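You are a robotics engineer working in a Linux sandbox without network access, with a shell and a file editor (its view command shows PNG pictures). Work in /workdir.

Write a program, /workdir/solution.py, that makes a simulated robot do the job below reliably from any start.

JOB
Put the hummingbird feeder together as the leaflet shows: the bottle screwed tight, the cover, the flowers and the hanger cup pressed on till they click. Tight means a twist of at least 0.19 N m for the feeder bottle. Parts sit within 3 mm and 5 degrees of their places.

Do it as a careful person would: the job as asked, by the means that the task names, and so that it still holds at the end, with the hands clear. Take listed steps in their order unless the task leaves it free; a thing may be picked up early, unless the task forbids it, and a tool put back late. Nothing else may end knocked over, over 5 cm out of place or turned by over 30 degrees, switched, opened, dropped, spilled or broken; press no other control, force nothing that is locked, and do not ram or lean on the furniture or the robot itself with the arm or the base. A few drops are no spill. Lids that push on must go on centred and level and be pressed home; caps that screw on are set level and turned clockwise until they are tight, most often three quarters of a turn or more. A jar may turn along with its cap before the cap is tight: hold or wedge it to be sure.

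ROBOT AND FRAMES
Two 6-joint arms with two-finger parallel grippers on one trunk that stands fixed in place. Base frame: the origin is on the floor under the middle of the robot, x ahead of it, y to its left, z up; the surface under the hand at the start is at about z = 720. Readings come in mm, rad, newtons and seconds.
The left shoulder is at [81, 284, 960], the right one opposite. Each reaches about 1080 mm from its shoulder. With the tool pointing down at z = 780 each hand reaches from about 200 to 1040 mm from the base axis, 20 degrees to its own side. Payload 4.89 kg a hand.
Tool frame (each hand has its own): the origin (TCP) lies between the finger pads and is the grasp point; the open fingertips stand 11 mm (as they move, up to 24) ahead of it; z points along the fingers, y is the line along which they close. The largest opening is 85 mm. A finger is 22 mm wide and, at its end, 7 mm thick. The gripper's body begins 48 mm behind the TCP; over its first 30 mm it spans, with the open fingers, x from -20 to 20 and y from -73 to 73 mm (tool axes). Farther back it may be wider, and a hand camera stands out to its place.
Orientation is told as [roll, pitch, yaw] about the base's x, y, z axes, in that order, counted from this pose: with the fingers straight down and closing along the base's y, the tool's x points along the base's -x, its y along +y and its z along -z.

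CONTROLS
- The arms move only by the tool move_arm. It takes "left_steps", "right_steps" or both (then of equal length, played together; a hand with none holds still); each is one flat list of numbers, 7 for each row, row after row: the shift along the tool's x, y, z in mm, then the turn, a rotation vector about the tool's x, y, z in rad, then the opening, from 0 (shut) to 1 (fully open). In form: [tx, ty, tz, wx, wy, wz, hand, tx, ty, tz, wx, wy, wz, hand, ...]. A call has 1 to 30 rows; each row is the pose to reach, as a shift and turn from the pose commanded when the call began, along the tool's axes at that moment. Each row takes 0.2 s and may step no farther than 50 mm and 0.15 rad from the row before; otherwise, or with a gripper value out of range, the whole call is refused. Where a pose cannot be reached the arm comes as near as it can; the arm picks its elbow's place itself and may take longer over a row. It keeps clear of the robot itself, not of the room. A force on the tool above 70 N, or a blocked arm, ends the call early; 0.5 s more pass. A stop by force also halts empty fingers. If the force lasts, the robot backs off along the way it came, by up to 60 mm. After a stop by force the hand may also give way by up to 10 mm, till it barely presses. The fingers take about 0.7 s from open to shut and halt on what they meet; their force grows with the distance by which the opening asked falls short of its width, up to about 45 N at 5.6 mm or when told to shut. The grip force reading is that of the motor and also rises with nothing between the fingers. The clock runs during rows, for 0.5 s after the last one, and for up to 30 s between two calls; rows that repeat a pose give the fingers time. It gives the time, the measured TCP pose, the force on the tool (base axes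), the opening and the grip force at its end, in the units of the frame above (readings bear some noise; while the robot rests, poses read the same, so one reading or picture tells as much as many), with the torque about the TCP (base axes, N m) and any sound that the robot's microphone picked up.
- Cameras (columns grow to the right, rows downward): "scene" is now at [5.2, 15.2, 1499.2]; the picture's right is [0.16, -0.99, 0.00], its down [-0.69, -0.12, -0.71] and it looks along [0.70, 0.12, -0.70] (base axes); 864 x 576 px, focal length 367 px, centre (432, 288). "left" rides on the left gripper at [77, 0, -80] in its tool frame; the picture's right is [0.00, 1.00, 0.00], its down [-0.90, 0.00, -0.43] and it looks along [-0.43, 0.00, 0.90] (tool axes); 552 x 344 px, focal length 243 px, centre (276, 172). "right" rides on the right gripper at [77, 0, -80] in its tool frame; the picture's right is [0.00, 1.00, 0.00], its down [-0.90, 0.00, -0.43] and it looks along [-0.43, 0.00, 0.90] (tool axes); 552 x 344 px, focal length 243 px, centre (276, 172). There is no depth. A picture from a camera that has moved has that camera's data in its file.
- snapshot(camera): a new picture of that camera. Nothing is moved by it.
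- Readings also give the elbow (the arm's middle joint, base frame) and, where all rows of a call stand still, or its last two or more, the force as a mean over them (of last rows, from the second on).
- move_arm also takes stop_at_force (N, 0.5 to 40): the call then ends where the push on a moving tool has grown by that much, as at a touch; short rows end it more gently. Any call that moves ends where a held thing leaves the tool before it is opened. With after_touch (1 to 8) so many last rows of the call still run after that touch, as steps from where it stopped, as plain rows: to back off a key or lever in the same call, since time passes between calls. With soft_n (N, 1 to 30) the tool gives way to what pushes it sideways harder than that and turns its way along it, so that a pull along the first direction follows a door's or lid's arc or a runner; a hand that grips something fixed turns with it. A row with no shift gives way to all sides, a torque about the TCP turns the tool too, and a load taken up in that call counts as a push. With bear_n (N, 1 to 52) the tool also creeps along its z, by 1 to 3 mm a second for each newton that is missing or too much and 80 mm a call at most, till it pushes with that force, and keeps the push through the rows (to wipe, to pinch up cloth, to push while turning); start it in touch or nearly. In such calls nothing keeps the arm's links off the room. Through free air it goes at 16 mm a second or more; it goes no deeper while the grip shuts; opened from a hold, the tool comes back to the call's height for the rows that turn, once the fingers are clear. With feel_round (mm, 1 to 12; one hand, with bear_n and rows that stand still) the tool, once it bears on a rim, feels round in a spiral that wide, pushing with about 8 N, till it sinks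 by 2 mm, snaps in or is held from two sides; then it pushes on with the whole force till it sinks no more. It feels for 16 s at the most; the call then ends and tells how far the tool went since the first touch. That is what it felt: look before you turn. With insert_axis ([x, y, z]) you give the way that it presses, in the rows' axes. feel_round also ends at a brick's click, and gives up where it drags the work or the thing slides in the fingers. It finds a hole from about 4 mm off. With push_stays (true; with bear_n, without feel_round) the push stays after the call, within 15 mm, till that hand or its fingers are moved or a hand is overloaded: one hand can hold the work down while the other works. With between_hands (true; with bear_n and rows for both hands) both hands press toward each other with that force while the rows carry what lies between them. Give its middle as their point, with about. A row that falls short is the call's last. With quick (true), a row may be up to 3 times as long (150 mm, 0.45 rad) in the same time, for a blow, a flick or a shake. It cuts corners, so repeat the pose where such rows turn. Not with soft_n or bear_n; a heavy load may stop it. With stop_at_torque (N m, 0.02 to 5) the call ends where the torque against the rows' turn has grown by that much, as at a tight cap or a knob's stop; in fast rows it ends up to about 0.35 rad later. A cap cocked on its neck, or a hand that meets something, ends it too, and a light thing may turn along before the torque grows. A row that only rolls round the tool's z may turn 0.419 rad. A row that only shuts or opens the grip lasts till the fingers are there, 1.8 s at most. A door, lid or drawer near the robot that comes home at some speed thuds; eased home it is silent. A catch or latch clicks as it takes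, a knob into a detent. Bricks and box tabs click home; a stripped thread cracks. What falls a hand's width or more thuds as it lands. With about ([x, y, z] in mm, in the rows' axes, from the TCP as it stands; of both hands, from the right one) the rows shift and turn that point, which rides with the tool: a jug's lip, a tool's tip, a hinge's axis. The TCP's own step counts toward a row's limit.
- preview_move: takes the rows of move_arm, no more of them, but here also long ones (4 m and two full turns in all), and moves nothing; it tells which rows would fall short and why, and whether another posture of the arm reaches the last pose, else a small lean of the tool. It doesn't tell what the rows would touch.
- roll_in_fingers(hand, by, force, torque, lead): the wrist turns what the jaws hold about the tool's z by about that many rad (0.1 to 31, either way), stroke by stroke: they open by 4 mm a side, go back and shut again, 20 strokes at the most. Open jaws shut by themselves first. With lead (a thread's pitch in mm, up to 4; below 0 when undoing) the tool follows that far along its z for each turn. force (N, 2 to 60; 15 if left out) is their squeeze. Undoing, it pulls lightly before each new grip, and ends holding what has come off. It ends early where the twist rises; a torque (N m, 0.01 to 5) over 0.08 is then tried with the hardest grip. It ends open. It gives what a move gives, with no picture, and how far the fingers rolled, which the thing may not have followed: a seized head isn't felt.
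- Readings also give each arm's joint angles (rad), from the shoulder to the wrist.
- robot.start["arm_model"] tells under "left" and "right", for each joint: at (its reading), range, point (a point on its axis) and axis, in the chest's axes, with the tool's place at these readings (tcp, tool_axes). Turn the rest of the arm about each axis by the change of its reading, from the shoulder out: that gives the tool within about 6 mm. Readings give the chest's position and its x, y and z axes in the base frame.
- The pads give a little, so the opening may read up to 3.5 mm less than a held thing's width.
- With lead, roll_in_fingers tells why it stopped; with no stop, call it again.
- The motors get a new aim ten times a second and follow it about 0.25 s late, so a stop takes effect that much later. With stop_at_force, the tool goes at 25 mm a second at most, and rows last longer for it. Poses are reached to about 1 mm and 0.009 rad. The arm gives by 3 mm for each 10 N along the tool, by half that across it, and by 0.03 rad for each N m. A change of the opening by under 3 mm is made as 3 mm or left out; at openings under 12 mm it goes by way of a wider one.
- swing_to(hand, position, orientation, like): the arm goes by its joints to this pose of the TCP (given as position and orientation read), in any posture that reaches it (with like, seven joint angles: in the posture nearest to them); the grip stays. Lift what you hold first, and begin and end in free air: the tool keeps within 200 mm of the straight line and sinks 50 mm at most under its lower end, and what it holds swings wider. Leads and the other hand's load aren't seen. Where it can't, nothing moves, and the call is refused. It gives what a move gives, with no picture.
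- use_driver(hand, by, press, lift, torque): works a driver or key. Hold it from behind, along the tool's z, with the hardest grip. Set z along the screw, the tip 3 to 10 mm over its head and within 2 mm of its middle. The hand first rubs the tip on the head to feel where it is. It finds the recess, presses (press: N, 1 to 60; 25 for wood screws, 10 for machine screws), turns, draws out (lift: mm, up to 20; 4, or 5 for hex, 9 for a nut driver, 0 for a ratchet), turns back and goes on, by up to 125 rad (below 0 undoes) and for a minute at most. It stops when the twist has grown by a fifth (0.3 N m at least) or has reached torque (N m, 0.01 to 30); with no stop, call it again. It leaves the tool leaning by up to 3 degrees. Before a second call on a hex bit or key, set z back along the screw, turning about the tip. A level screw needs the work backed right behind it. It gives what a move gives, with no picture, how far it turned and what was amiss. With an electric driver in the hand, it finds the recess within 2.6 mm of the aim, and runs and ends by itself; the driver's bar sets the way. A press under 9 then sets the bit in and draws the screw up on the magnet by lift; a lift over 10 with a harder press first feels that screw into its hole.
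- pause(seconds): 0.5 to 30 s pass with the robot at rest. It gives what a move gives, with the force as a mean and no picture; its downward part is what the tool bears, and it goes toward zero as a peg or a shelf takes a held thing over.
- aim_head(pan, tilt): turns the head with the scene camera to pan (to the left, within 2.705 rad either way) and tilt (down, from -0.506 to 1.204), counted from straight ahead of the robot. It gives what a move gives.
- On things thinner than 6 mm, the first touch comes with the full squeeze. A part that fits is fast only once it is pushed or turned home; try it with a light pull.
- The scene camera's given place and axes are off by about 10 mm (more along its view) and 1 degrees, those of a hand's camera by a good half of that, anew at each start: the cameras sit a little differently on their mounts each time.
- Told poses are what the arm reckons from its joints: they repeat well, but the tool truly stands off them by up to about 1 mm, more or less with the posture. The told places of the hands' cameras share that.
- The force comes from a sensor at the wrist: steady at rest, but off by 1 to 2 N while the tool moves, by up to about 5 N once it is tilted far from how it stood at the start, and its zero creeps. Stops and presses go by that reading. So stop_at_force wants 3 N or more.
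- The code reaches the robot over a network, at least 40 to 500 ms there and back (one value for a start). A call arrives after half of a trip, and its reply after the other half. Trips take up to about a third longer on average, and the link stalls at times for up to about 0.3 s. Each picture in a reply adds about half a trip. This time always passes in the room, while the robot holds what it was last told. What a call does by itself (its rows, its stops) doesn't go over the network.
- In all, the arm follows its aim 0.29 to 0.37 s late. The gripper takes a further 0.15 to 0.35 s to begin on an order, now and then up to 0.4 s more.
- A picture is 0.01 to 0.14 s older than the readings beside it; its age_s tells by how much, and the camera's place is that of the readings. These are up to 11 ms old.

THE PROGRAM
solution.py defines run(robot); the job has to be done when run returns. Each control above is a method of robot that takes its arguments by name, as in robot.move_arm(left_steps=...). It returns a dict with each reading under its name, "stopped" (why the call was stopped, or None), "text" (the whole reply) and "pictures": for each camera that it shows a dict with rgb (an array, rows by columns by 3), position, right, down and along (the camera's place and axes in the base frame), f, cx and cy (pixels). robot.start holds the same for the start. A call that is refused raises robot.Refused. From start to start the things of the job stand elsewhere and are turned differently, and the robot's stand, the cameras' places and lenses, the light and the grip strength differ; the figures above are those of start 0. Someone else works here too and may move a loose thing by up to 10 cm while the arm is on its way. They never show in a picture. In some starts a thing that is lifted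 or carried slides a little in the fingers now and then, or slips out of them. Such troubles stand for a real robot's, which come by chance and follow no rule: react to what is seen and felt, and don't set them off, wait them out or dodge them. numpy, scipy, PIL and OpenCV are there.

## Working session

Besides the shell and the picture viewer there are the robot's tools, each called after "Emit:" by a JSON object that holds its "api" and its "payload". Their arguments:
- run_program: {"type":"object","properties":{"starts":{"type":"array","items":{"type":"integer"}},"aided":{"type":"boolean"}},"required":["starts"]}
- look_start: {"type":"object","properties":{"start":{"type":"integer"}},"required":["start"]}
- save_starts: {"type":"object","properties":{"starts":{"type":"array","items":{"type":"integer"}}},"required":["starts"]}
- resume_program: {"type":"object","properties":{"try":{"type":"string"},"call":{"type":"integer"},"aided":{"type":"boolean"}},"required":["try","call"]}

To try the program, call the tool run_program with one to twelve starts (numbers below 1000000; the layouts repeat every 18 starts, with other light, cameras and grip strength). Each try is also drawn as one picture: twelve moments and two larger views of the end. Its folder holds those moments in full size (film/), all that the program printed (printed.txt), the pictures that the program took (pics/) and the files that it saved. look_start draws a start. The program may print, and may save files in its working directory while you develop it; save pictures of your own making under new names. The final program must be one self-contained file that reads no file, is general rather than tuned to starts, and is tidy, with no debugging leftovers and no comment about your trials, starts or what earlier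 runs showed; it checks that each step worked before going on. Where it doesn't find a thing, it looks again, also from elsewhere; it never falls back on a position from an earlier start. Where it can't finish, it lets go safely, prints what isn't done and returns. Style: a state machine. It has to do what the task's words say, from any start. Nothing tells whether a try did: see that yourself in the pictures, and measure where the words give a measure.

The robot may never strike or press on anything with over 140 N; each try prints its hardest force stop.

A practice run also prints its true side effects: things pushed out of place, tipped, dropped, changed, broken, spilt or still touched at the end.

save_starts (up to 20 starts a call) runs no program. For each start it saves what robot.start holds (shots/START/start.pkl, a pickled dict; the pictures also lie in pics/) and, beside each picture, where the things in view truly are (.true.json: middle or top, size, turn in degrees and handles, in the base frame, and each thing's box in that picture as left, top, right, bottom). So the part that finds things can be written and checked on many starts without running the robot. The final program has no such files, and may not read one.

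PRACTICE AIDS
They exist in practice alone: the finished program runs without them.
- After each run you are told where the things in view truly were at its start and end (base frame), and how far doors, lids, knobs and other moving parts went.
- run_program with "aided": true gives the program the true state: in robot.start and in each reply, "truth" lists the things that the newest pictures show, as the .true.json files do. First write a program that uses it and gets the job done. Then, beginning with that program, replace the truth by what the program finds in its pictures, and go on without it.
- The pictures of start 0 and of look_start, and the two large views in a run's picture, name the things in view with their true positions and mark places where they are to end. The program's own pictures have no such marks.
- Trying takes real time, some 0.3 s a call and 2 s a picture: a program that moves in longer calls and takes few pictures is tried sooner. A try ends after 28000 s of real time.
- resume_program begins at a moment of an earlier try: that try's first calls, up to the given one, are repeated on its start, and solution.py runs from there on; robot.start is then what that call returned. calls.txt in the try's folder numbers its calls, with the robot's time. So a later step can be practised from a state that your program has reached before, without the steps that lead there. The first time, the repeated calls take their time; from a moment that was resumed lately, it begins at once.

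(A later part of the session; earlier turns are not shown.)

```bash
cd /workdir; ls; ls dev versions; wc -l dev/*.py; cat dev/f_job.py
```

```text
dev
pics
runs
shots
solution.py
start0
versions
dev:
a_geo.py
b_shapes.py
base0.py
build.sh
c_vision.py
d_arm.py
e_plan.py
f_job.py
harness.py
inject.py
sim.py
vis0.py

versions:
v1
v2
v3
v4
v5
v6
v7
v8
   106 dev/a_geo.py
   145 dev/b_shapes.py
    89 dev/base0.py
   561 dev/c_vision.py
   210 dev/d_arm.py
   291 dev/e_plan.py
   757 dev/f_job.py
    91 dev/harness.py
    22 dev/inject.py
   118 dev/sim.py
    71 dev/vis0.py
  2461 total
# ------------------------------------------------------------------------------------- the job

@dataclass
class Fitting:
    """How a part goes onto the feeder. Heights are those of its foot over the dish's foot."""
    missed: float       # where it is stopped if it is not over its opening
    entered: float      # where it is stopped inside its opening
    seated: float       # where it ends
    play: float         # how far off it may be
    forces: tuple       # pushes to try till it clicks
    manner: dict = field(default_factory=dict)      # how the hand presses


# On top of the bottle, a push to the side would lever the cover out: there the hand gives way.
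FITTINGS = {COVER: Fitting(26.0, 22.8, COVER_SEAT, 2.5, (42, 52)),
            FLOWER: Fitting(COVER_SEAT + PLATE_TOP, 23.3, FLOWER_SEAT, 2.8, (20, 30, 42)),
            BOTTLE: Fitting(COVER_SEAT + COLLAR_TOP, BOTTLE_START, BOTTLE_START, 1.8, ()),
            CUP: Fitting(188.0, 182.0, CUP_SEAT, 1.8, (15, 23, 31, 39, 48), {"soft_n": 1.5})}
NUDGES = ((0, 0), (0, 0), (1, 0), (-1, 0), (0, 0.8), (0, -0.8), (2, 0), (-2, 0))
SURVEY_SHOTS = ((670, 330, 0), (900, 330, 0), (830, 140, -80), (720, 100, 165), (780, 140, 80))
HOLE_TO_SPOKE, PATTERN_PERIOD = 45 * DEG, 30 * DEG      # the cover's turn on the dish, as the leaflet draws it
THREAD_PITCH, TIGHT_TORQUE = 4.0, 0.34
TURNING_GRIP, WRIST_WOUND = 124.0, 2.3      # the TCP's height on the bottle, and the wrist's angle before a stroke
MOST_SETBACKS, MOST_STEPS = 7, 400


def around(point, reach):
    return tuple((max(c - reach, low), min(c + reach, high)) for c, (low, high) in zip(point, TABLE_AREA))


class Job:
    """The state machine. Each state does one step, checks it, and gives the next state.

    survey   -> choose, by way of search if a part has gone astray
    choose   -> approach | screw | inspect
    approach -> pick -> lift -> mount -> release -> choose
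    lift     -> lay_down -> choose          to move the dish, or to take a part anew
    pick     -> press_home -> release       for a part that is in its opening already
    screw    -> choose
    inspect  -> finish
    any      -> recover -> survey           on a setback
    """

    def __init__(self, robot):
        self.link = Link(robot)
        self.arms = [Arm(self.link, name) for name in ("left", "right")]
        self.things = []        # all that stands or lies on the table, but the feeder
        self.feeder = None      # the dish; once the cover is on, its x points to a hole
        self.mounted = []       # the parts on the dish, in its axes
        self.dish_placed = self.tight = False
        self.arm = self.part = self.grasp = None
        self.stray = None       # a part that has to be searched for, where it was last
        self.setbacks = 0       # since the last part went on

    def run(self):
        """Goes from state to state. Whatever goes wrong in one leads to recover."""
        state, steps = self.survey, 0
        while state != self.finish and self.setbacks <= MOST_SETBACKS and steps < MOST_STEPS:
            steps += 1
            try:
                state = state()
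            except Exception as trouble:
                print(f"{state.__name__}: {trouble}")
                self.setbacks += 1
                if isinstance(trouble, Setback) and trouble.stray and trouble.stray.shape is not DISH:
                    self.stray = trouble.stray
                state = self.recover
        self.finish()

    # ---- what is known

    def count(self, shape):
        return sum(thing.shape is shape for thing in self.mounted)

    def assembly(self):
        if self.feeder is None:
            return []
        return [self.feeder] + [Thing(thing.shape, self.feeder.pose @ thing.pose) for thing in self.mounted]

    def loose_shapes(self):
        return [shape for shape in LOOSE if self.count(shape) < shape.count]

    def next_shape(self):
        if not self.dish_placed:
            return DISH
        return next((shape for shape in (COVER, FLOWER, BOTTLE, CUP) if self.count(shape) < shape.count), None)

    def other(self, arm):
        return self.arms[arm is self.arms[0]]

    def room(self, arm, *ignored):
        other = self.other(arm)
        return Room([thing for thing in self.things + self.assembly() if thing not in ignored],
                    other.balls(other.joints, other.gap, other.load))

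    def work_room(self, arm):
        """The room that this arm has for handling the part, once the other arm is parked."""
        other = self.other(arm)
        return Room(self.room(arm, self.part).things, other.balls(other.solve(other.parking), FULL_GAP))

    def unfinished(self):
        all_caught = self.link.clicks - self.link.pops >= len(self.mounted) - self.count(BOTTLE)
        steps = [("the cover is not on", self.count(COVER)),
                 (f"{4 - self.count(FLOWER)} flowers are not in", self.count(FLOWER) == 4),
                 ("the bottle is not screwed tight", self.tight),
                 ("the hanger cup is not on", self.count(CUP)),
                 ("a part has popped out of its catch", all_caught or not self.link.pops)]
        return [text for text, done in steps if not done]

    def openings(self, shape):
        """Where the foot of the next part of this shape may end, in the feeder's axes."""
        taken = [level(thing.pose.p) for thing in self.mounted if thing.shape is shape]
        places = [place for place in (HOLE_PLACES if shape is FLOWER else [np.zeros(3)])
                  if all(length(place - other) > 10 for other in taken)]
        return [place + FITTINGS[shape].seated * Z for place in places]

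    def nearest_opening(self, shape, point):
        return min(self.openings(shape), key=lambda place: length(self.feeder.pose.outer(place) - point))

    def is_in_opening(self, part):
        return (part.shape in (FLOWER, BOTTLE, CUP) and part.tilt < 10 * DEG
                and length(self.feeder.pose.outer(self.nearest_opening(part.shape, part.pose.p)) - part.pose.p) < 5)

    def mounting(self, arm, load, gap, turning=0.0):
        """The cost and the best pose in which this arm can bring a held part to its seat.

        Parts that roll are brought from the side, so that the hand need not back off toward the table's edge.
        """
        def extra_cost(tool):
            return turning * arm.pose.angle_to(tool) + 5 * max(0.0, tool.z[0]) * (load.shape in (BOTTLE, CUP))

        if load.shape is COVER:
            yaws = bearing(self.feeder.pose.x) + HOLE_TO_SPOKE + PATTERN_PERIOD * np.arange(12)
        else:
            yaws = np.arange(24) * 15 * DEG
        poses = [pose for place in self.openings(load.shape)
                 for pose in upright_poses(load.pose, self.feeder.pose.outer(place), yaws)]
        return best_placing(arm, load, poses, self.work_room(arm), gap, extra_cost)

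    def laying(self, arm, load, gap):
        """The cost and the best pose in which this arm can put a held part on the table."""
        room = self.work_room(arm)
        if load.shape is DISH:
            places = free_places(room.things, WORK_PLACE, 90)
        else:
            near, radius = np.array([680.0, 60 + 200 * arm.side, TABLE]), load.shape.middle
            places = free_places(room.things, near, radius + 45) + free_places(room.things, near, radius + 12)
        for place in places:
            poses = (upright_poses(load.pose, place, np.arange(18) * 20 * DEG) if load.shape is DISH
                     else lying_poses(arm, load, place))
            cost, pose = best_placing(arm, load, poses, room, gap)
            if pose is not None:
                return cost, pose
        return np.inf, None

    def plan_grasp(self, arm, turning=0.0):
        """This arm's best grasp of the part, counting what it then has to do with it."""
        def follow_up(grasp):
            load = Thing(self.part.shape, grasp.pose.inverse() @ self.part.pose)
            if grasp.direct and self.part.shape is not DISH:
                cost = self.mounting(arm, load, grasp.width + 8)[0] if load.shape is self.next_shape() else np.inf
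                if cost < np.inf:
                    return cost
                grasp.direct = False
                return 30 + self.laying(arm, load, grasp.width + 8)[0]
            return self.laying(arm, load, grasp.width + 8)[0]

        return best_grasp(arm, self.part, self.work_room(arm), follow_up, turning)

    def plans_for(self, parts):
        """Ways to take one of these parts, as (cost, part, arm, grasp). The search ends at a good one."""
        plans = []
        pairs = [(part, arm) for part, arm in product(parts, self.arms) if arm.calibrated]
        pairs.sort(key=lambda pair: (not pair[0].propped, length(pair[0].middle - pair[1].base)))
        for self.part, arm in pairs:
            grasp = self.plan_grasp(arm)
            if grasp:
                plans.append((grasp.cost - 100 * self.part.propped, self.part, arm, grasp))
                if grasp.direct and plans[-1][0] < 20:
                    break
        return plans

    # ---- moving and looking

    def travel(self, arm, goal, *ignored):
        if goal is None or length(goal.p - arm.pose.p) > 0.3 or arm.pose.angle_to(goal) > 0.003:
            arm.follow(way(arm, goal, self.room(arm, *ignored)))

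    def park(self, arm):
        if length(arm.parking.p - arm.pose.p) > 20:
            self.travel(arm, arm.parking)

    def let_go(self, arm, gap):
        """Opens the fingers and draws the hand back."""
        arm.set_gap(gap)
        arm.load = None
        arm.move(raised(arm, arm.pose.shifted(-30 * arm.pose.z), 0))
        arm.move(raised(arm, arm.pose, arm.pose.p[2] + 45))

    def draw_back(self, arm):
        """Takes a hand without a load up from the work, and out of whatever it has shut on."""
        if arm.pose.p[2] < TABLE + 280:
            arm.set_gap(arm.gap + 12 if arm.gap > 8 and arm.opening == 0 else arm.gap)
            arm.move(raised(arm, arm.pose.shifted(-25 * arm.pose.z), arm.pose.p[2] + 60))

    def put_away(self, arm):
        """Leaves what the hand holds on a free place, or else on what is under it."""
        try:
            self.lay_down()
        except Setback:
            if arm.load:
                arm.feel(arm.pose.shifted((TABLE + 20 - arm.pose.p[2]) * Z), 5)
                self.let_go(arm, arm.gap + 15)

    def without_known(self, view):
        """The view without the leaflet, whose drawings look like the parts."""
        return view.without(solids_of(*[thing for thing in self.things if thing.shape is LEAFLET]), 3)

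    def without_mounted(self, view, *shapes):
        return view.without(solids_of(*[thing for thing in self.assembly()[1:] if thing.shape in shapes]), 3)

    def without_twins(self, view):
        """The view without the other things of the kind that is being handled."""
        twins = [thing for thing in self.things if thing.shape is self.part.shape and thing is not self.part]
        return self.without_mounted(view.without(solids_of(*twins)), self.part.shape)

    def track_feeder(self, view, slack=8.0):
        """Follows small moves of the feeder. False if its place is in plain view and it isn't there."""
        below, shape = self.without_mounted(view, BOTTLE, CUP), feeder_shape(self.mounted)
        ways = freedom([slack * X, slack * Y])
        reaches = (int(np.clip(slack * view.scale_at(self.feeder.middle), 4, 12)), 4, 2)
        fit = fit_outline(below, shape, self.feeder.pose, ways, reaches)
        if fit.seen < 0.15:
            return self.track_bottle(view, ways, reaches) if self.tight else None
        if fit.support < 0.35:
            return False
        turned = with_details(below, shape, fit.pose, slack)
        kept = fit_outline(below, shape, fit.pose, table_freedom(shape, fit.pose, slack), (3, 2), True)
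        self.feeder.pose = (turned if turned.support > kept.support + 0.02 or shape is DISH else kept).pose
        return True

    def track_bottle(self, view, ways, reaches):
        """The same by the screwed-on bottle, whose outline is faint."""
        fit = fit_outline(self.without_known(view), BOTTLE, self.feeder.pose.shifted(BOTTLE_SEAT * Z), ways, reaches)
        if fit.seen > 0.15 and fit.support > 0.35:
            self.feeder.pose = fit.pose.shifted(-BOTTLE_SEAT * Z)
            return True
        return False if fit.seen > 0.15 and fit.support < 0.12 else None

    def spot_feeder(self, view):
        """Tells whether the feeder shows anywhere round its last place, and takes its new one."""
        found = detect(self.without_known(view), [feeder_shape(self.mounted)], around(self.feeder.middle, 200))
        if found:
            self.move_feeder(found[0].pose)
        return bool(found)

    def move_feeder(self, pose):
        """Takes a new pose of the feeder, with the least turn that looks the same."""
        by_flowers = 0 < self.count(FLOWER) < 4 and length(pose.p - self.feeder.pose.p) > 12
        period = (360 if by_flowers else 90 if self.mounted else 60) * DEG
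        old = bearing(self.feeder.pose.x)
        self.feeder.pose = Pose(pose.p, turn((old + wrapped(bearing(pose.x) - old, period)) * Z))

    def vantages(self, arm, view, hover, rise):
        """Poses near the hover, from which the camera sees the feeder past the load; the best first."""
        ring = self.feeder.pose.outer(np.vstack([circle(RING_RADIUS, RING_Z), circle(50, 30)]))
        ahead, room = unit(level(hover.x + 2 * hover.z * (abs(hover.z[2]) < 0.8))), self.room(arm)
        options = []
        for back, side in product((0, -60, 60, -120, 120, -180), (0, -70, 70, -135, 135)):
            pose = hover.shifted(back * ahead + side * np.cross(Z, ahead) + (rise + 30 * bool(back or side)) * Z)
            shown = view.shows(view.project((arm.pose @ pose.inverse()).outer(ring))).mean()
            off_course = np.hypot(back, side) + max(0.0, FRONT_MARGIN - pose.p[0]) * (arm.load.shape in (BOTTLE, CUP))
            options.append((min(shown, 0.85) - off_course / 450, pose))
        return [pose for _, pose in sorted(options, key=lambda option: -option[0])
                if pose.p[0] > TABLE_AREA[0][0] + 70 and room.along(arm, [pose], arm.gap, arm.load) > 12]

    def watch_feeder(self, arm, hover):
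        """Measures where the feeder is, with the hand that holds a part; if it has gone, looks from higher up."""
        view = arm.look().without(solids_of(arm.held), 3)
        for rise, choice in ((0, 0), (170, 0), (0, 0), (240, 3), (0, 1)):
< truncated lines 325-504 >
...toward(grasp.pose, 0.3))
        for _ in range(2):
            if not arm.feel(grasp.pose, 7) or length(arm.pose.p - grasp.pose.p) < 1.5:
                fit = self.refit(arm.look(), part.pose)
                return fit.seen < 0.15 or (fit.support > 0.3 and length(fit.pose.p - part.pose.p) < 6)
        raise Setback(f"the fingers met something on the way to the {part.shape.name}", part)

    def pick(self):
        """Grips the part."""
        arm, grasp, part = self.arm, self.grasp, self.part
        arm.opening = grasp.opening
        arm.move(grasp.standoff)
        if not self.reach_down(arm):
            before = part.middle
            arm.move(grasp.standoff)
            if not self.look_for_part(arm, 130) or length(part.middle - before) > 3:
                return self.approach
            self.reach_down(arm)
        arm.set_gap(0)
        if not grasp.spans(arm.gap):
            arm.set_gap(grasp.opening)
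            raise Setback(f"the {part.shape.name} is not between the fingers", part)
        pose = arm.pose.inverse() @ part.pose
        off_centre = (grasp.pose.inverse() @ part.pose).p[1] - pose.p[1]
        arm.load = Thing(part.shape, pose.shifted(off_centre * Y))
        self.things = [thing for thing in self.things if thing is not part]
        return self.press_home if self.is_in_opening(part) else self.lift

    def lift(self):
        """Lifts the part, and measures how it is held."""
        arm = self.arm
        arm.move(raised(arm, arm.pose, arm.pose.p[2] + 12))
        arm.move(self.grasp.standoff)
        if self.part is self.feeder:
            return self.lay_down
        self.look_at_load(arm, just_gripped=True)
        return self.mount if self.grasp.direct else self.lay_down

    def lay_down(self):
        """Puts the held thing on a free place: the dish for the work, a part for a better grasp."""
        arm = self.arm
        shape, gap = arm.load.shape, self.grasp.opening
        pose = self.laying(arm, arm.load, gap)[1]
        if pose is None:
            raise Setback(f"there is no place for the {shape.name}")
        tool = pose @ arm.load.pose.inverse()
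        self.travel(arm, tool.shifted(35 * Z), self.part)
        arm.feel(tool.shifted((-3 if shape is DISH else -0.5) * Z), 5)
        thing = Thing(shape, on_table(shape, arm.held.middle, pose.R))
        self.let_go(arm, gap)
        if shape is DISH:
            self.feeder, self.dish_placed = thing, True
        else:
            self.things.append(thing)
        return self.choose

    def line_up(self, arm, tool_at):
        """Brings the held part just over its opening, by what the hand camera shows of both."""
        shape, fitting = arm.load.shape, FITTINGS[arm.load.shape]

        def above(height):
            if self.room(arm, self.part).along(arm, [tool_at(fitting.seated + 3)], arm.gap) < 0:
                raise Setback(f"the {shape.name} can't be put on as it is held now")
            return tool_at(fitting.missed + height)

        for _ in range(3):
            self.watch_feeder(arm, lambda: tool_at(fitting.missed + 24))
            self.travel(arm, above(10))
            if self.track_feeder(self.look_at_load(arm), 3.0 if shape is FLOWER else 0.3) is not False:
                return arm.move(above(4))
        raise Setback(f"the {shape.name} could not be lined up")

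    def push_in(self, arm, tool_at):
        """Lowers the held part and presses it home. Tells whether it went in."""
        shape, fitting, clicks = arm.load.shape, FITTINGS[arm.load.shape], self.link.clicks

        def height():
            return arm.held.pose.p[2] - TABLE

        for force in (4, 7):
            if height() > fitting.entered + 1.5 and not arm.feel(tool_at(fitting.entered - 8), force, 2.0):
                return self.link.clicks > clicks
        forces = [10] * int(height() > fitting.entered + 1.5 or shape is BOTTLE) + list(fitting.forces)
        for force in forces:
            if self.link.clicks == clicks and (force == 10 or fitting.seated - 5 < height() < fitting.entered + 5):
                arm.press(force, **fitting.manner)
        arm.press(2, 6, **fitting.manner)
        if self.link.clicks > clicks or (shape is BOTTLE and abs(height() - fitting.seated) < 4):
            return True
        sight = unit(arm.held.pose.p - (arm.pose @ arm.mount).p)
        if shape is FLOWER and abs(height() - fitting.missed) < 6 and sight[2] < -0.6:
            touching = arm.held.pose.shifted(sight * (fitting.missed - height()) / sight[2])
            arm.load = Thing(shape, arm.pose.inverse() @ touching)
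        return False

    def mount(self):
        """Brings the held part into its opening and presses it till it clicks."""
        arm = self.arm
        shape, fitting = arm.load.shape, FITTINGS[arm.load.shape]
        pose = self.mounting(arm, arm.load, self.grasp.width + 8, turning=0.5)[1]
        if pose is None:
            raise Setback(f"the {shape.name} can't be brought to its place from this grasp")
        place, tool = self.nearest_opening(shape, pose.p), pose @ arm.load.pose.inverse()
        for dx, dy in NUDGES:
            nudge = fitting.play * turn(bearing(tool.y) * Z) @ (dy, dx, 0)

            def tool_at(height):
                upright = turn_onto(tool.R @ arm.load.pose.z, Z) @ tool.R
                if shape is COVER:
                    twist = bearing(self.feeder.pose.x) + HOLE_TO_SPOKE - bearing(upright @ arm.load.pose.x)
                    upright = turn(wrapped(twist, PATTERN_PERIOD) * Z) @ upright
                foot = self.feeder.pose.outer(level(place) + height * Z) + nudge
                return Pose(foot - upright @ arm.load.pose.p, upright)

            self.line_up(arm, tool_at)
            if self.push_in(arm, tool_at):
                return self.release
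            arm.move(tool_at(fitting.missed + 12))
        raise Setback(f"the {shape.name} did not go in")

    def press_home(self):
        """Presses on a part that was found in its opening: if it had caught, it would lift the feeder."""
        arm, clicks = self.arm, self.link.clicks
        fitting = FITTINGS[arm.load.shape]
        for force in fitting.forces:
            if self.link.clicks == clicks:
                arm.press(force, **fitting.manner)
        arm.press(2, 6, **fitting.manner)
        if self.link.clicks > clicks or abs(arm.held.pose.p[2] - TABLE - fitting.seated) < 2:
            return self.release
        return self.lift

    def release(self):
        """Notes the held part as fitted, and lets go of it."""
        arm = self.arm
        shape, R = arm.load.shape, turn(bearing(arm.held.pose.x) * Z)
        place = self.nearest_opening(shape, arm.held.pose.p)
        if shape is COVER:
            self.feeder.pose = Pose(self.feeder.pose.p, R)
        self.mounted.append(Thing(shape, Pose(place, self.feeder.pose.R.T @ R)))
        self.setbacks = 0
        print(f"the {shape.name} is {'in the collar' if shape is BOTTLE else 'pressed home'}")
        self.let_go(arm, self.grasp.width + (10 if shape is FLOWER else 18))
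        return self.choose

    def over_bottle(self, arm, height, wrist):
        """The hand pointing down over the bottle, with its last joint at this angle (clockwise less)."""
        joints = arm.solve(Pose(self.feeder.pose.p + height * Z, DOWN))
        if joints is None:
            return None
        return arm.chain(np.append(joints[:5], wrist * arm.side))[0]

    def measure_bottle(self, arm):
        """Looks down on the standing bottle and takes its height."""
        bottle = next(thing for thing in self.mounted if thing.shape is BOTTLE)
        arm.opening = FULL_GAP
        for wrist in (0.0, 1.5, -1.5):
            self.travel(arm, self.over_bottle(arm, BOTTLE_START + BOTTLE_TOP + 60, wrist))
            view = arm.look()
            if self.track_feeder(view):
                fits = [fit_outline(view, BOTTLE, self.feeder.pose @ Pose(z * Z), freedom([X, Y, 5 * Z]))
                        for z in (BOTTLE_SEAT, BOTTLE_START, COVER_SEAT + COLLAR_TOP)]
                fit = max(fits, key=lambda fit: fit.support)
                if fit.support > 0.45:
                    bottle.pose = Pose((fit.pose.p[2] - TABLE) * Z)
                    return bottle.pose.p[2]
            else:
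                self.spot_feeder(view)
        self.mounted.remove(bottle)
        self.tight = False
        raise Setback("the bottle does not stand in the collar")

    def holding_pose(self, holder, turner):
        """The pose in which shut fingertips press on the cover between two flowers."""
        sweep = [turner.solve(self.over_bottle(turner, BOTTLE_SEAT + TURNING_GRIP, wrist))
                 for wrist in np.linspace(-2.4, 2.4, 9)]
        room = Room(self.room(holder).things, np.vstack([turner.balls(joints, 72) for joints in sweep]))
        options = []
        for k, lean, aside in product(range(4), (40, 34, 46), (0, -15, 15)):
            outward = heading(bearing(self.feeder.pose.x) + (45 + 90 * k) * DEG)
            R = axes_from(-turn(aside * DEG * Z) @ outward * np.sin(lean * DEG) - Z * np.cos(lean * DEG), -Z)
            pose = Pose(self.feeder.pose.p + 51 * outward + (COVER_SEAT + PLATE_TOP) * Z - R @ (11, 0, 24), R)
            clear = room.along(holder, [pose.shifted(12 * Z), pose.shifted(25 * Z - 50 * pose.z)], 0)
            if clear > 3:
                options.append((holder.strain(holder.solve(pose.shifted(12 * Z))) + 40 / clear + abs(aside) / 5
                                + abs(lean - 40) / 5, pose))
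        return min(options, key=lambda option: option[0], default=(np.inf, None))

    def screw(self):
        """One hand holds the cover down while the other turns the bottle till the twist says tight."""
        pairs = [(turner, self.other(turner)) for turner in self.arms
                 if self.over_bottle(turner, BOTTLE_START + BOTTLE_TOP + 60, 0) is not None]
        if not pairs:
            raise Setback("no hand reaches over the bottle")
        turner, holder = min(pairs, key=lambda pair: self.holding_pose(pair[1], pair[0])[0] + (pair[0] is not self.arm))
        self.park(holder)
        height = self.measure_bottle(turner)
        pose = self.holding_pose(holder, turner)[1]
        if pose is None:
            raise Setback("no hand can hold the cover")
        holder.opening = 0
        self.travel(holder, pose.shifted(25 * Z - 50 * pose.z))
        holder.move(pose.shifted(10 * Z))
        holder.feel(pose.shifted(-6 * Z), 5, 2.0)
        if abs(holder.pose.p[2] - pose.p[2]) > 4:
            raise Setback("the holding hand did not meet the cover")
        holder.press(18, push_stays=True)
        self.track_feeder(turner.look())
        torque, turned = self.turn_bottle(turner, height)
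        turner.move(turner.pose.shifted(90 * Z))
        holder.move(pose.shifted(10 * Z))
        holder.move(pose.shifted(25 * Z - 50 * pose.z))
        self.park(holder)
        height = self.measure_bottle(turner)
        print(f"the bottle took {turned / 2 / np.pi:.1f} turns and {torque:.2f} N m; "
              f"it stands {height - BOTTLE_SEAT:+.1f} mm off its seat")
        whole_thread = THREAD_PITCH * turned / 2 / np.pi > BOTTLE_START - BOTTLE_SEAT - 1
        if torque < TIGHT_TORQUE or height > BOTTLE_SEAT + (6 if whole_thread else 3):
            raise Setback("the bottle is not tight")
        self.tight, self.arm = True, turner
        next(thing for thing in self.mounted if thing.shape is BOTTLE).pose = Pose(BOTTLE_SEAT * Z)
        return self.choose

    def turn_bottle(self, arm, height):
        """Turns clockwise, stroke by stroke, going down with the thread. Gives the last twist and the angle."""
        def screwed(angle):
            sink = min(THREAD_PITCH * angle / 2 / np.pi, max(height - BOTTLE_SEAT + 1, 0))
            return arm.pose.turned(turn(-angle * Z), arm.pose.p).shifted(-sink * Z)

        def wrist():
            return arm.joints[5] * arm.side

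        turned, twist = 0.0, 0.0
        arm.opening = 72
        arm.follow(swing(arm, arm.pose, self.over_bottle(arm, arm.pose.p[2] - TABLE, WRIST_WOUND), True))
        if arm.feel(self.over_bottle(arm, height + TURNING_GRIP, WRIST_WOUND), 8):
            raise Setback("the fingers met the bottle's top")
        while turned < 28:
            zero = arm.reading("torque")[2]
            arm.set_gap(0)
            if abs(arm.gap - 54) > 6:
                raise Setback("the bottle is not between the fingers")
            begin, sunk = wrist(), arm.pose.p[2]
            stiff = twist > 0.1 or arm.play([screwed(angle) for angle in np.arange(1, 31) * 0.14], stop_at_torque=0.1)
            twist = 0.0
            while stiff and twist < TIGHT_TORQUE and wrist() > -2.6:
                arm.play([screwed(0.1 if twist < 0.1 else 0.04 if twist < 0.26 else 0.015)] * 3)
                twist = arm.reading("torque")[2] - zero
            turned += begin - wrist()
            height -= sunk - arm.pose.p[2]
            arm.set_gap(72)
            if twist >= TIGHT_TORQUE:
                break
            arm.follow(swing(arm, arm.pose, self.over_bottle(arm, height + TURNING_GRIP, WRIST_WOUND), True))
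        return twist, turned

    def inspect(self):
        """A last look at the feeder from two sides: the flowers and the cup have to show at their places."""
        arm, views = self.arm, []
        arm.opening = FULL_GAP
        for side in (-50, 50):
            self.travel(arm, viewpoint(arm, self.feeder.pose.p + 110 * Z, 330, self.room(arm), side=side * DEG,
                                       leans=(20, 10, 30, 0, -10)))
            views.append(arm.look())
            if self.track_feeder(views[-1]) is False:
                self.spot_feeder(views[-1])
        for part, thing in list(zip(self.mounted, self.assembly()[1:])):
            if part.shape in (FLOWER, CUP) and all(overlaps(view, part.shape, [thing.pose], 3)[0][0] < 0.4
                                                   for view in views):
                self.mounted.remove(part)
                raise Setback(f"the {part.shape.name} is not at its place", thing)
        return self.finish

    def recover(self):
        """After a setback: frees the hands, and looks at everything anew."""
        for arm in self.arms:
            if arm.load:
                self.lay_down()
            else:
                self.draw_back(arm)
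        return self.survey

    def finish(self):
        """Puts down what is still held, takes the hands away, and tells what is not done."""
        for arm in self.arms:
            try:
                if arm.load:
                    self.put_away(arm)
                elif self.unfinished():
                    self.draw_back(arm)
                self.park(arm)
            except Exception as trouble:
                print(f"finish: {trouble}")
        print("not done: " + "; ".join(self.unfinished()) if self.unfinished() else "the feeder is put together")


def run(robot):
    Job(robot).run()
```

```bash
cd /workdir; cat dev/build.sh; cat /tmp/ed.py; cat /tmp/head.py; cat /tmp/mk.py
```

```text
#!/bin/bash
# build.sh [dev [inject]]  -> solution.py
cd /workdir; cat dev/[a-f]_*.py > solution.py
[ "$1" = dev ] && cat dev/harness.py >> solution.py
[ -n "$2" ] && cat dev/$2.py >> solution.py
python3 -c "import ast;ast.parse(open('solution.py').read())" && wc -l solution.py
def sub(path,*pairs):
    path='/workdir/dev/'+path; s=open(path).read()
    for a,b in zip(pairs[::2],pairs[1::2]):
        assert s.count(a)==1,(s.count(a),a)
        s=s.replace(a,b)
    open(path,'w').write(s)
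def between(path,a,b,new):
    path='/workdir/dev/'+path; s=open(path).read(); i=s.index(a); j=s.index(b,i+1) if b else len(s)
    open(path,'w').write(s[:i]+new+s[j:])


def _heard(r): return [l for l in r["text"].splitlines() if "heard" in l]
class _T:
    def __init__(s, robot, h="left"): s.robot, s.r, s.h = robot, dict(robot.start), h
    def pose(s): return Pose(s.r[s.h+"_position"], Rotation.from_euler("xyz", s.r[s.h+"_orientation"]).as_matrix() @ DOWN)
    def F(s): return np.array(s.r[s.h+"_contact_force"])
    def do(s, tag, rows, **o):
        s.r = s.robot.move_arm(**{s.h+"_steps": [float(x) for v in rows for x in (*v, 0, 0, 0, 0)]}, **o)
        print(tag, s.r[s.h+"_position"], s.r[s.h+"_contact_force"], s.r[s.h+"_torque"], _heard(s.r) or "", (s.r["stopped"] or "")[:30])
    def go(s, d, n=6, **o):
        v = np.array(d, float) @ s.pose().R
        s.do(f"go{d}", [v * min(k + 1, n) / n for k in range(n + 3)], **o)
    def press(s, f, n=10, d=(0, 0, 0), **o):
        v = np.array(d, float) @ s.pose().R
        s.do(f"press{f}{o or ''}", [v] * n, bear_n=f, insert_axis=[float(c) for c in -Z @ s.pose().R], **o)
    def truth(s):
        print([(t["name"][7:], t["centre"]) for t in s.robot.snapshot(camera="scene")["truth"] if t["name"][7:] in ("dish", "cover", "cup")])


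class _R:
    def __init__(s, robot):
        s.robot, s.Refused = robot, robot.Refused
        s.start = dict(robot.start)
        s.start["pictures"] = {n: robot.snapshot(camera=n)["pictures"][n] for n in ("left", "right")}
    def __getattr__(s, name):
        def f(**a):
            r = getattr(s.robot, name)(**a)
            h = "left" if "left_steps" in a else "right"
            heard = [l for l in r["text"].splitlines() if "heard" in l]
            if heard or "bear_n" in a or "stop_at_force" in a:
                print(h, {k: v for k, v in a.items() if "steps" not in k and "axis" not in k}, r[h + "_position"], r[h + "_contact_force"], heard or "")
            return r
        return f
def _truth(robot):
    print([(t["name"][7:], t["centre"]) for t in robot.snapshot(camera="scene")["truth"] if t["name"][7:] in ("dish", "cover", "cup")])
def _job(robot, xy, yaw, cup=True):
    j = Job(_R(robot))
    j.feeder = Thing(DISH, Pose((*xy, TABLE), turn(yaw * DEG * Z)))
    j.mounted = [Thing(COVER, Pose(COVER_SEAT * Z))] + [Thing(FLOWER, Pose(p + FLOWER_SEAT * Z)) for p in HOLE_PLACES] + [Thing(BOTTLE, Pose(BOTTLE_SEAT * Z))] + [Thing(CUP, Pose(CUP_SEAT * Z))] * cup
    return j
```

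```bash
cd /workdir; sed -n 318,510p dev/f_job.py
```

```text
            return part.propped and kept.seen < 0.3
        return True

    def look_at_load(self, arm, just_gripped=False):
        """Measures how the part sits between the fingers. Gives the view without it."""
        view = arm.look()
        if not self.grasp.spans(arm.gap):
            raise Setback(f"the {arm.load.shape.name} has twisted between the fingers")
        fit = fit_held(self.without_twins(view), arm.load.shape, arm.pose, arm.held.pose, just_gripped)
        if fit.support > 0.5 and fit.seen > 0.25:
            arm.load = Thing(arm.load.shape, arm.pose.inverse() @ fit.pose)
        return view.without(solids_of(arm.held), 3)

    # ---- states

    def survey(self):
        """Looks over the whole table, from the head and with both hands."""
        for arm in self.arms:
            self.park(arm)
        self.link.call("aim_head", pan=0.1, tilt=0.8)
        picture = self.link.call("snapshot", camera="scene")["pictures"]["scene"]
        shapes = [feeder_shape(self.mounted)] + self.loose_shapes()
        hints = detect(View(picture, camera_pose(picture)), [LEAFLET] + shapes)
        self.things = ([thing for thing in self.things if thing.shape is LEAFLET]
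                       or [thing for thing in hints if thing.shape is LEAFLET])
        seen = []
        for arm in self.arms:
            arm.set_gap(FULL_GAP)
            shots = []
            for x, y, roll in SURVEY_SHOTS:
                target = np.array([x + 15 * (self.setbacks % 3), 90 + arm.side * y, TABLE])
                pose = viewpoint(arm, target, 440, self.room(arm), roll * DEG * arm.side)
                if pose is not None:
                    self.travel(arm, pose)
                    shots.append(arm.photograph())
            self.park(arm)
            seen += self.read_survey(arm, shots, shapes)
        things = agreed([view for _, view, _ in seen], [thing for _, _, things in seen for thing in things],
                        [hint for hint in hints if hint.shape is not LEAFLET])
        feeders = [thing for thing in things if thing.shape is shapes[0]]
        if not feeders:
            raise Setback("the dish is not to be seen")
        if self.feeder:
            self.move_feeder(feeders[0].pose)
        self.feeder = self.feeder or feeders[0]
        self.dish_placed |= is_good_place(self.feeder.pose.p, [thing for thing in things if thing is not feeders[0]])
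        for shape in shapes[1:]:
            loose = [thing for thing in things if thing.shape is shape and self.feeder.distance(thing.middle[None]) > 0]
            self.things += loose[:shape.count - self.count(shape)]
        return self.search if self.stray else self.choose

    def read_survey(self, arm, shots, shapes):
        """A hand's pictures as (tool pose, view, things). The first time, they calibrate its camera."""
        def sighted():
            views = [arm.view(*shot) for shot in shots]
            for leaflet in self.things if arm.calibrated else ():
                fits = [fit_outline(view, LEAFLET, leaflet.pose, table_freedom(LEAFLET, leaflet.pose, 40),
                                    (24, 12, 5, 2)) for view in views]
                best = max(fits, key=lambda fit: fit.support * min(fit.seen, 0.3))
                if best.support > 0.6 and best.seen > 0.15:
                    leaflet.pose = best.pose
            return [(shot[1], view, detect(self.without_known(view), shapes)) for shot, view in zip(shots, views)]

        for _ in range(0 if arm.calibrated else 2):
            arm.view(*shots[0])
            tcp = pads_place([shot[0] for shot in shots], arm.mount, arm.wood)
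            if tcp is not None:
                arm.mount = arm.mount.shifted(-arm.mount.outer(tcp))
            arm.mount, pairs = fit_mount(arm.mount, sighted(), tcp)
            arm.calibrated = pairs >= 8
        return sighted()

    def search(self):
        """Looks from several sides for a stray part."""
        stray, self.stray = self.stray, None
        shape, near = stray.shape, level(stray.middle) + (TABLE + 25) * Z
        arm = min(self.arms, key=lambda arm: (not arm.calibrated, length(near - arm.base)))
        views = []
        for side in (0, 90, 175, -90):
            pose = viewpoint(arm, near, 330, self.room(arm), side=side * DEG, leans=(15, 5, 25, -5, 35, -15, 45))
            if pose is not None:
                self.travel(arm, pose)
                view = self.without_known(arm.look())
                self.track_feeder(view)
                views.append(self.without_mounted(view, shape))
        seats = [self.feeder.pose @ Pose(place + 2 * Z) for place in self.openings(shape)]
        for thing in detect_strays(views, shape, near, seats)[:shape.count - self.count(shape)]:
            others = sorted((other for other in self.things if other.shape is shape),
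                            key=lambda other: length(other.middle - thing.middle))
            none_missing = len(others) + self.count(shape) == shape.count
            if others and (none_missing or length(others[0].middle - thing.middle) < 30):
                self.things.remove(others[0])
            self.things.append(thing)
        return self.choose

    def choose(self):
        """Decides on the next step in the leaflet's order, and on the part and the hand for it.

        If no hand gets at the part, another one that lies too close to it is set aside first.
        """
        if self.feeder is None:
            return self.survey
        if self.count(BOTTLE) and not self.tight:
            return self.screw
        shape = self.next_shape()
        if shape is None:
            return self.inspect
        parts = [thing for thing in self.things + [self.feeder] if thing.shape is shape]
        if not parts:
            raise Setback(f"no {shape.name} is to be seen", Thing(shape, self.feeder.pose))
        neighbours = [thing for thing in self.things if thing.shape in FITTINGS and thing.shape is not shape
                      and thing.distance(np.array([part.middle for part in parts])).min() < 25 + shape.radius]
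        plans = self.plans_for(parts) or self.plans_for(neighbours)
        if not plans:
            raise Setback(f"no hand can take the {shape.name}", parts[0])
        _, self.part, self.arm, self.grasp = min(plans, key=lambda plan: plan[0])
        self.park(self.other(self.arm))
        return self.approach

    def approach(self):
        """Brings the hand over the part and looks again, till what it sees bears out the grasp."""
        arm = self.arm
        for _ in range(4):
            arm.opening = max(self.grasp.opening, 62)
            self.travel(arm, self.grasp.standoff)
            before = self.part.middle
            if not self.look_for_part(arm, 130):
                arm.opening = FULL_GAP
                self.travel(arm, viewpoint(arm, level(before) + TABLE * Z, 380, self.room(arm)))
                if not self.look_for_part(arm, 200):
                    raise Setback(f"the {self.part.shape.name} is not where it was", self.part)
                return self.choose
            self.grasp = self.plan_grasp(arm, turning=6)
            if self.grasp is None:
                return self.choose
            if length(self.grasp.standoff.p - arm.pose.p) < 25 and arm.pose.angle_to(self.grasp.pose) < 0.3:
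                return self.pick
        raise Setback(f"the {self.part.shape.name} does not stay in place", self.part)

    def reach_down(self, arm):
        """Takes the open fingers from the standoff round the part. Tells whether it shows there."""
        grasp, part = self.grasp, self.part
        arm.move(grasp.standoff.toward(grasp.pose, 0.3))
        for _ in range(2):
            if not arm.feel(grasp.pose, 7) or length(arm.pose.p - grasp.pose.p) < 1.5:
                fit = self.refit(arm.look(), part.pose)
                return fit.seen < 0.15 or (fit.support > 0.3 and length(fit.pose.p - part.pose.p) < 6)
        raise Setback(f"the fingers met something on the way to the {part.shape.name}", part)

    def pick(self):
        """Grips the part."""
        arm, grasp, part = self.arm, self.grasp, self.part
        arm.opening = grasp.opening
        arm.move(grasp.standoff)
        if not self.reach_down(arm):
            before = part.middle
            arm.move(grasp.standoff)
            if not self.look_for_part(arm, 130) or length(part.middle - before) > 3:
                return self.approach
            self.reach_down(arm)
        arm.set_gap(0)
        if not grasp.spans(arm.gap):
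            arm.set_gap(grasp.opening)
            raise Setback(f"the {part.shape.name} is not between the fingers", part)
        pose = arm.pose.inverse() @ part.pose
        off_centre = (grasp.pose.inverse() @ part.pose).p[1] - pose.p[1]
        arm.load = Thing(part.shape, pose.shifted(off_centre * Y))
        self.things = [thing for thing in self.things if thing is not part]
        return self.press_home if self.is_in_opening(part) else self.lift

    def lift(self):
        """Lifts the part, and measures how it is held."""
        arm = self.arm
        arm.move(raised(arm, arm.pose, arm.pose.p[2] + 12))
        arm.move(self.grasp.standoff)
        if self.part is self.feeder:
            return self.lay_down
        self.look_at_load(arm, just_gripped=True)
        return self.mount if self.grasp.direct else self.lay_down

    def lay_down(self):
        """Puts the held thing on a free place: the dish for the work, a part for a better grasp."""
        arm = self.arm
        shape, gap = arm.load.shape, self.grasp.opening
        pose = self.laying(arm, arm.load, gap)[1]
        if pose is None:
            raise Setback(f"there is no place for the {shape.name}")
        tool = pose @ arm.load.pose.inverse()
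        self.travel(arm, tool.shifted(35 * Z), self.part)
        arm.feel(tool.shifted((-3 if shape is DISH else -0.5) * Z), 5)
        thing = Thing(shape, on_table(shape, arm.held.middle, pose.R))
        self.let_go(arm, gap)
        if shape is DISH:
```

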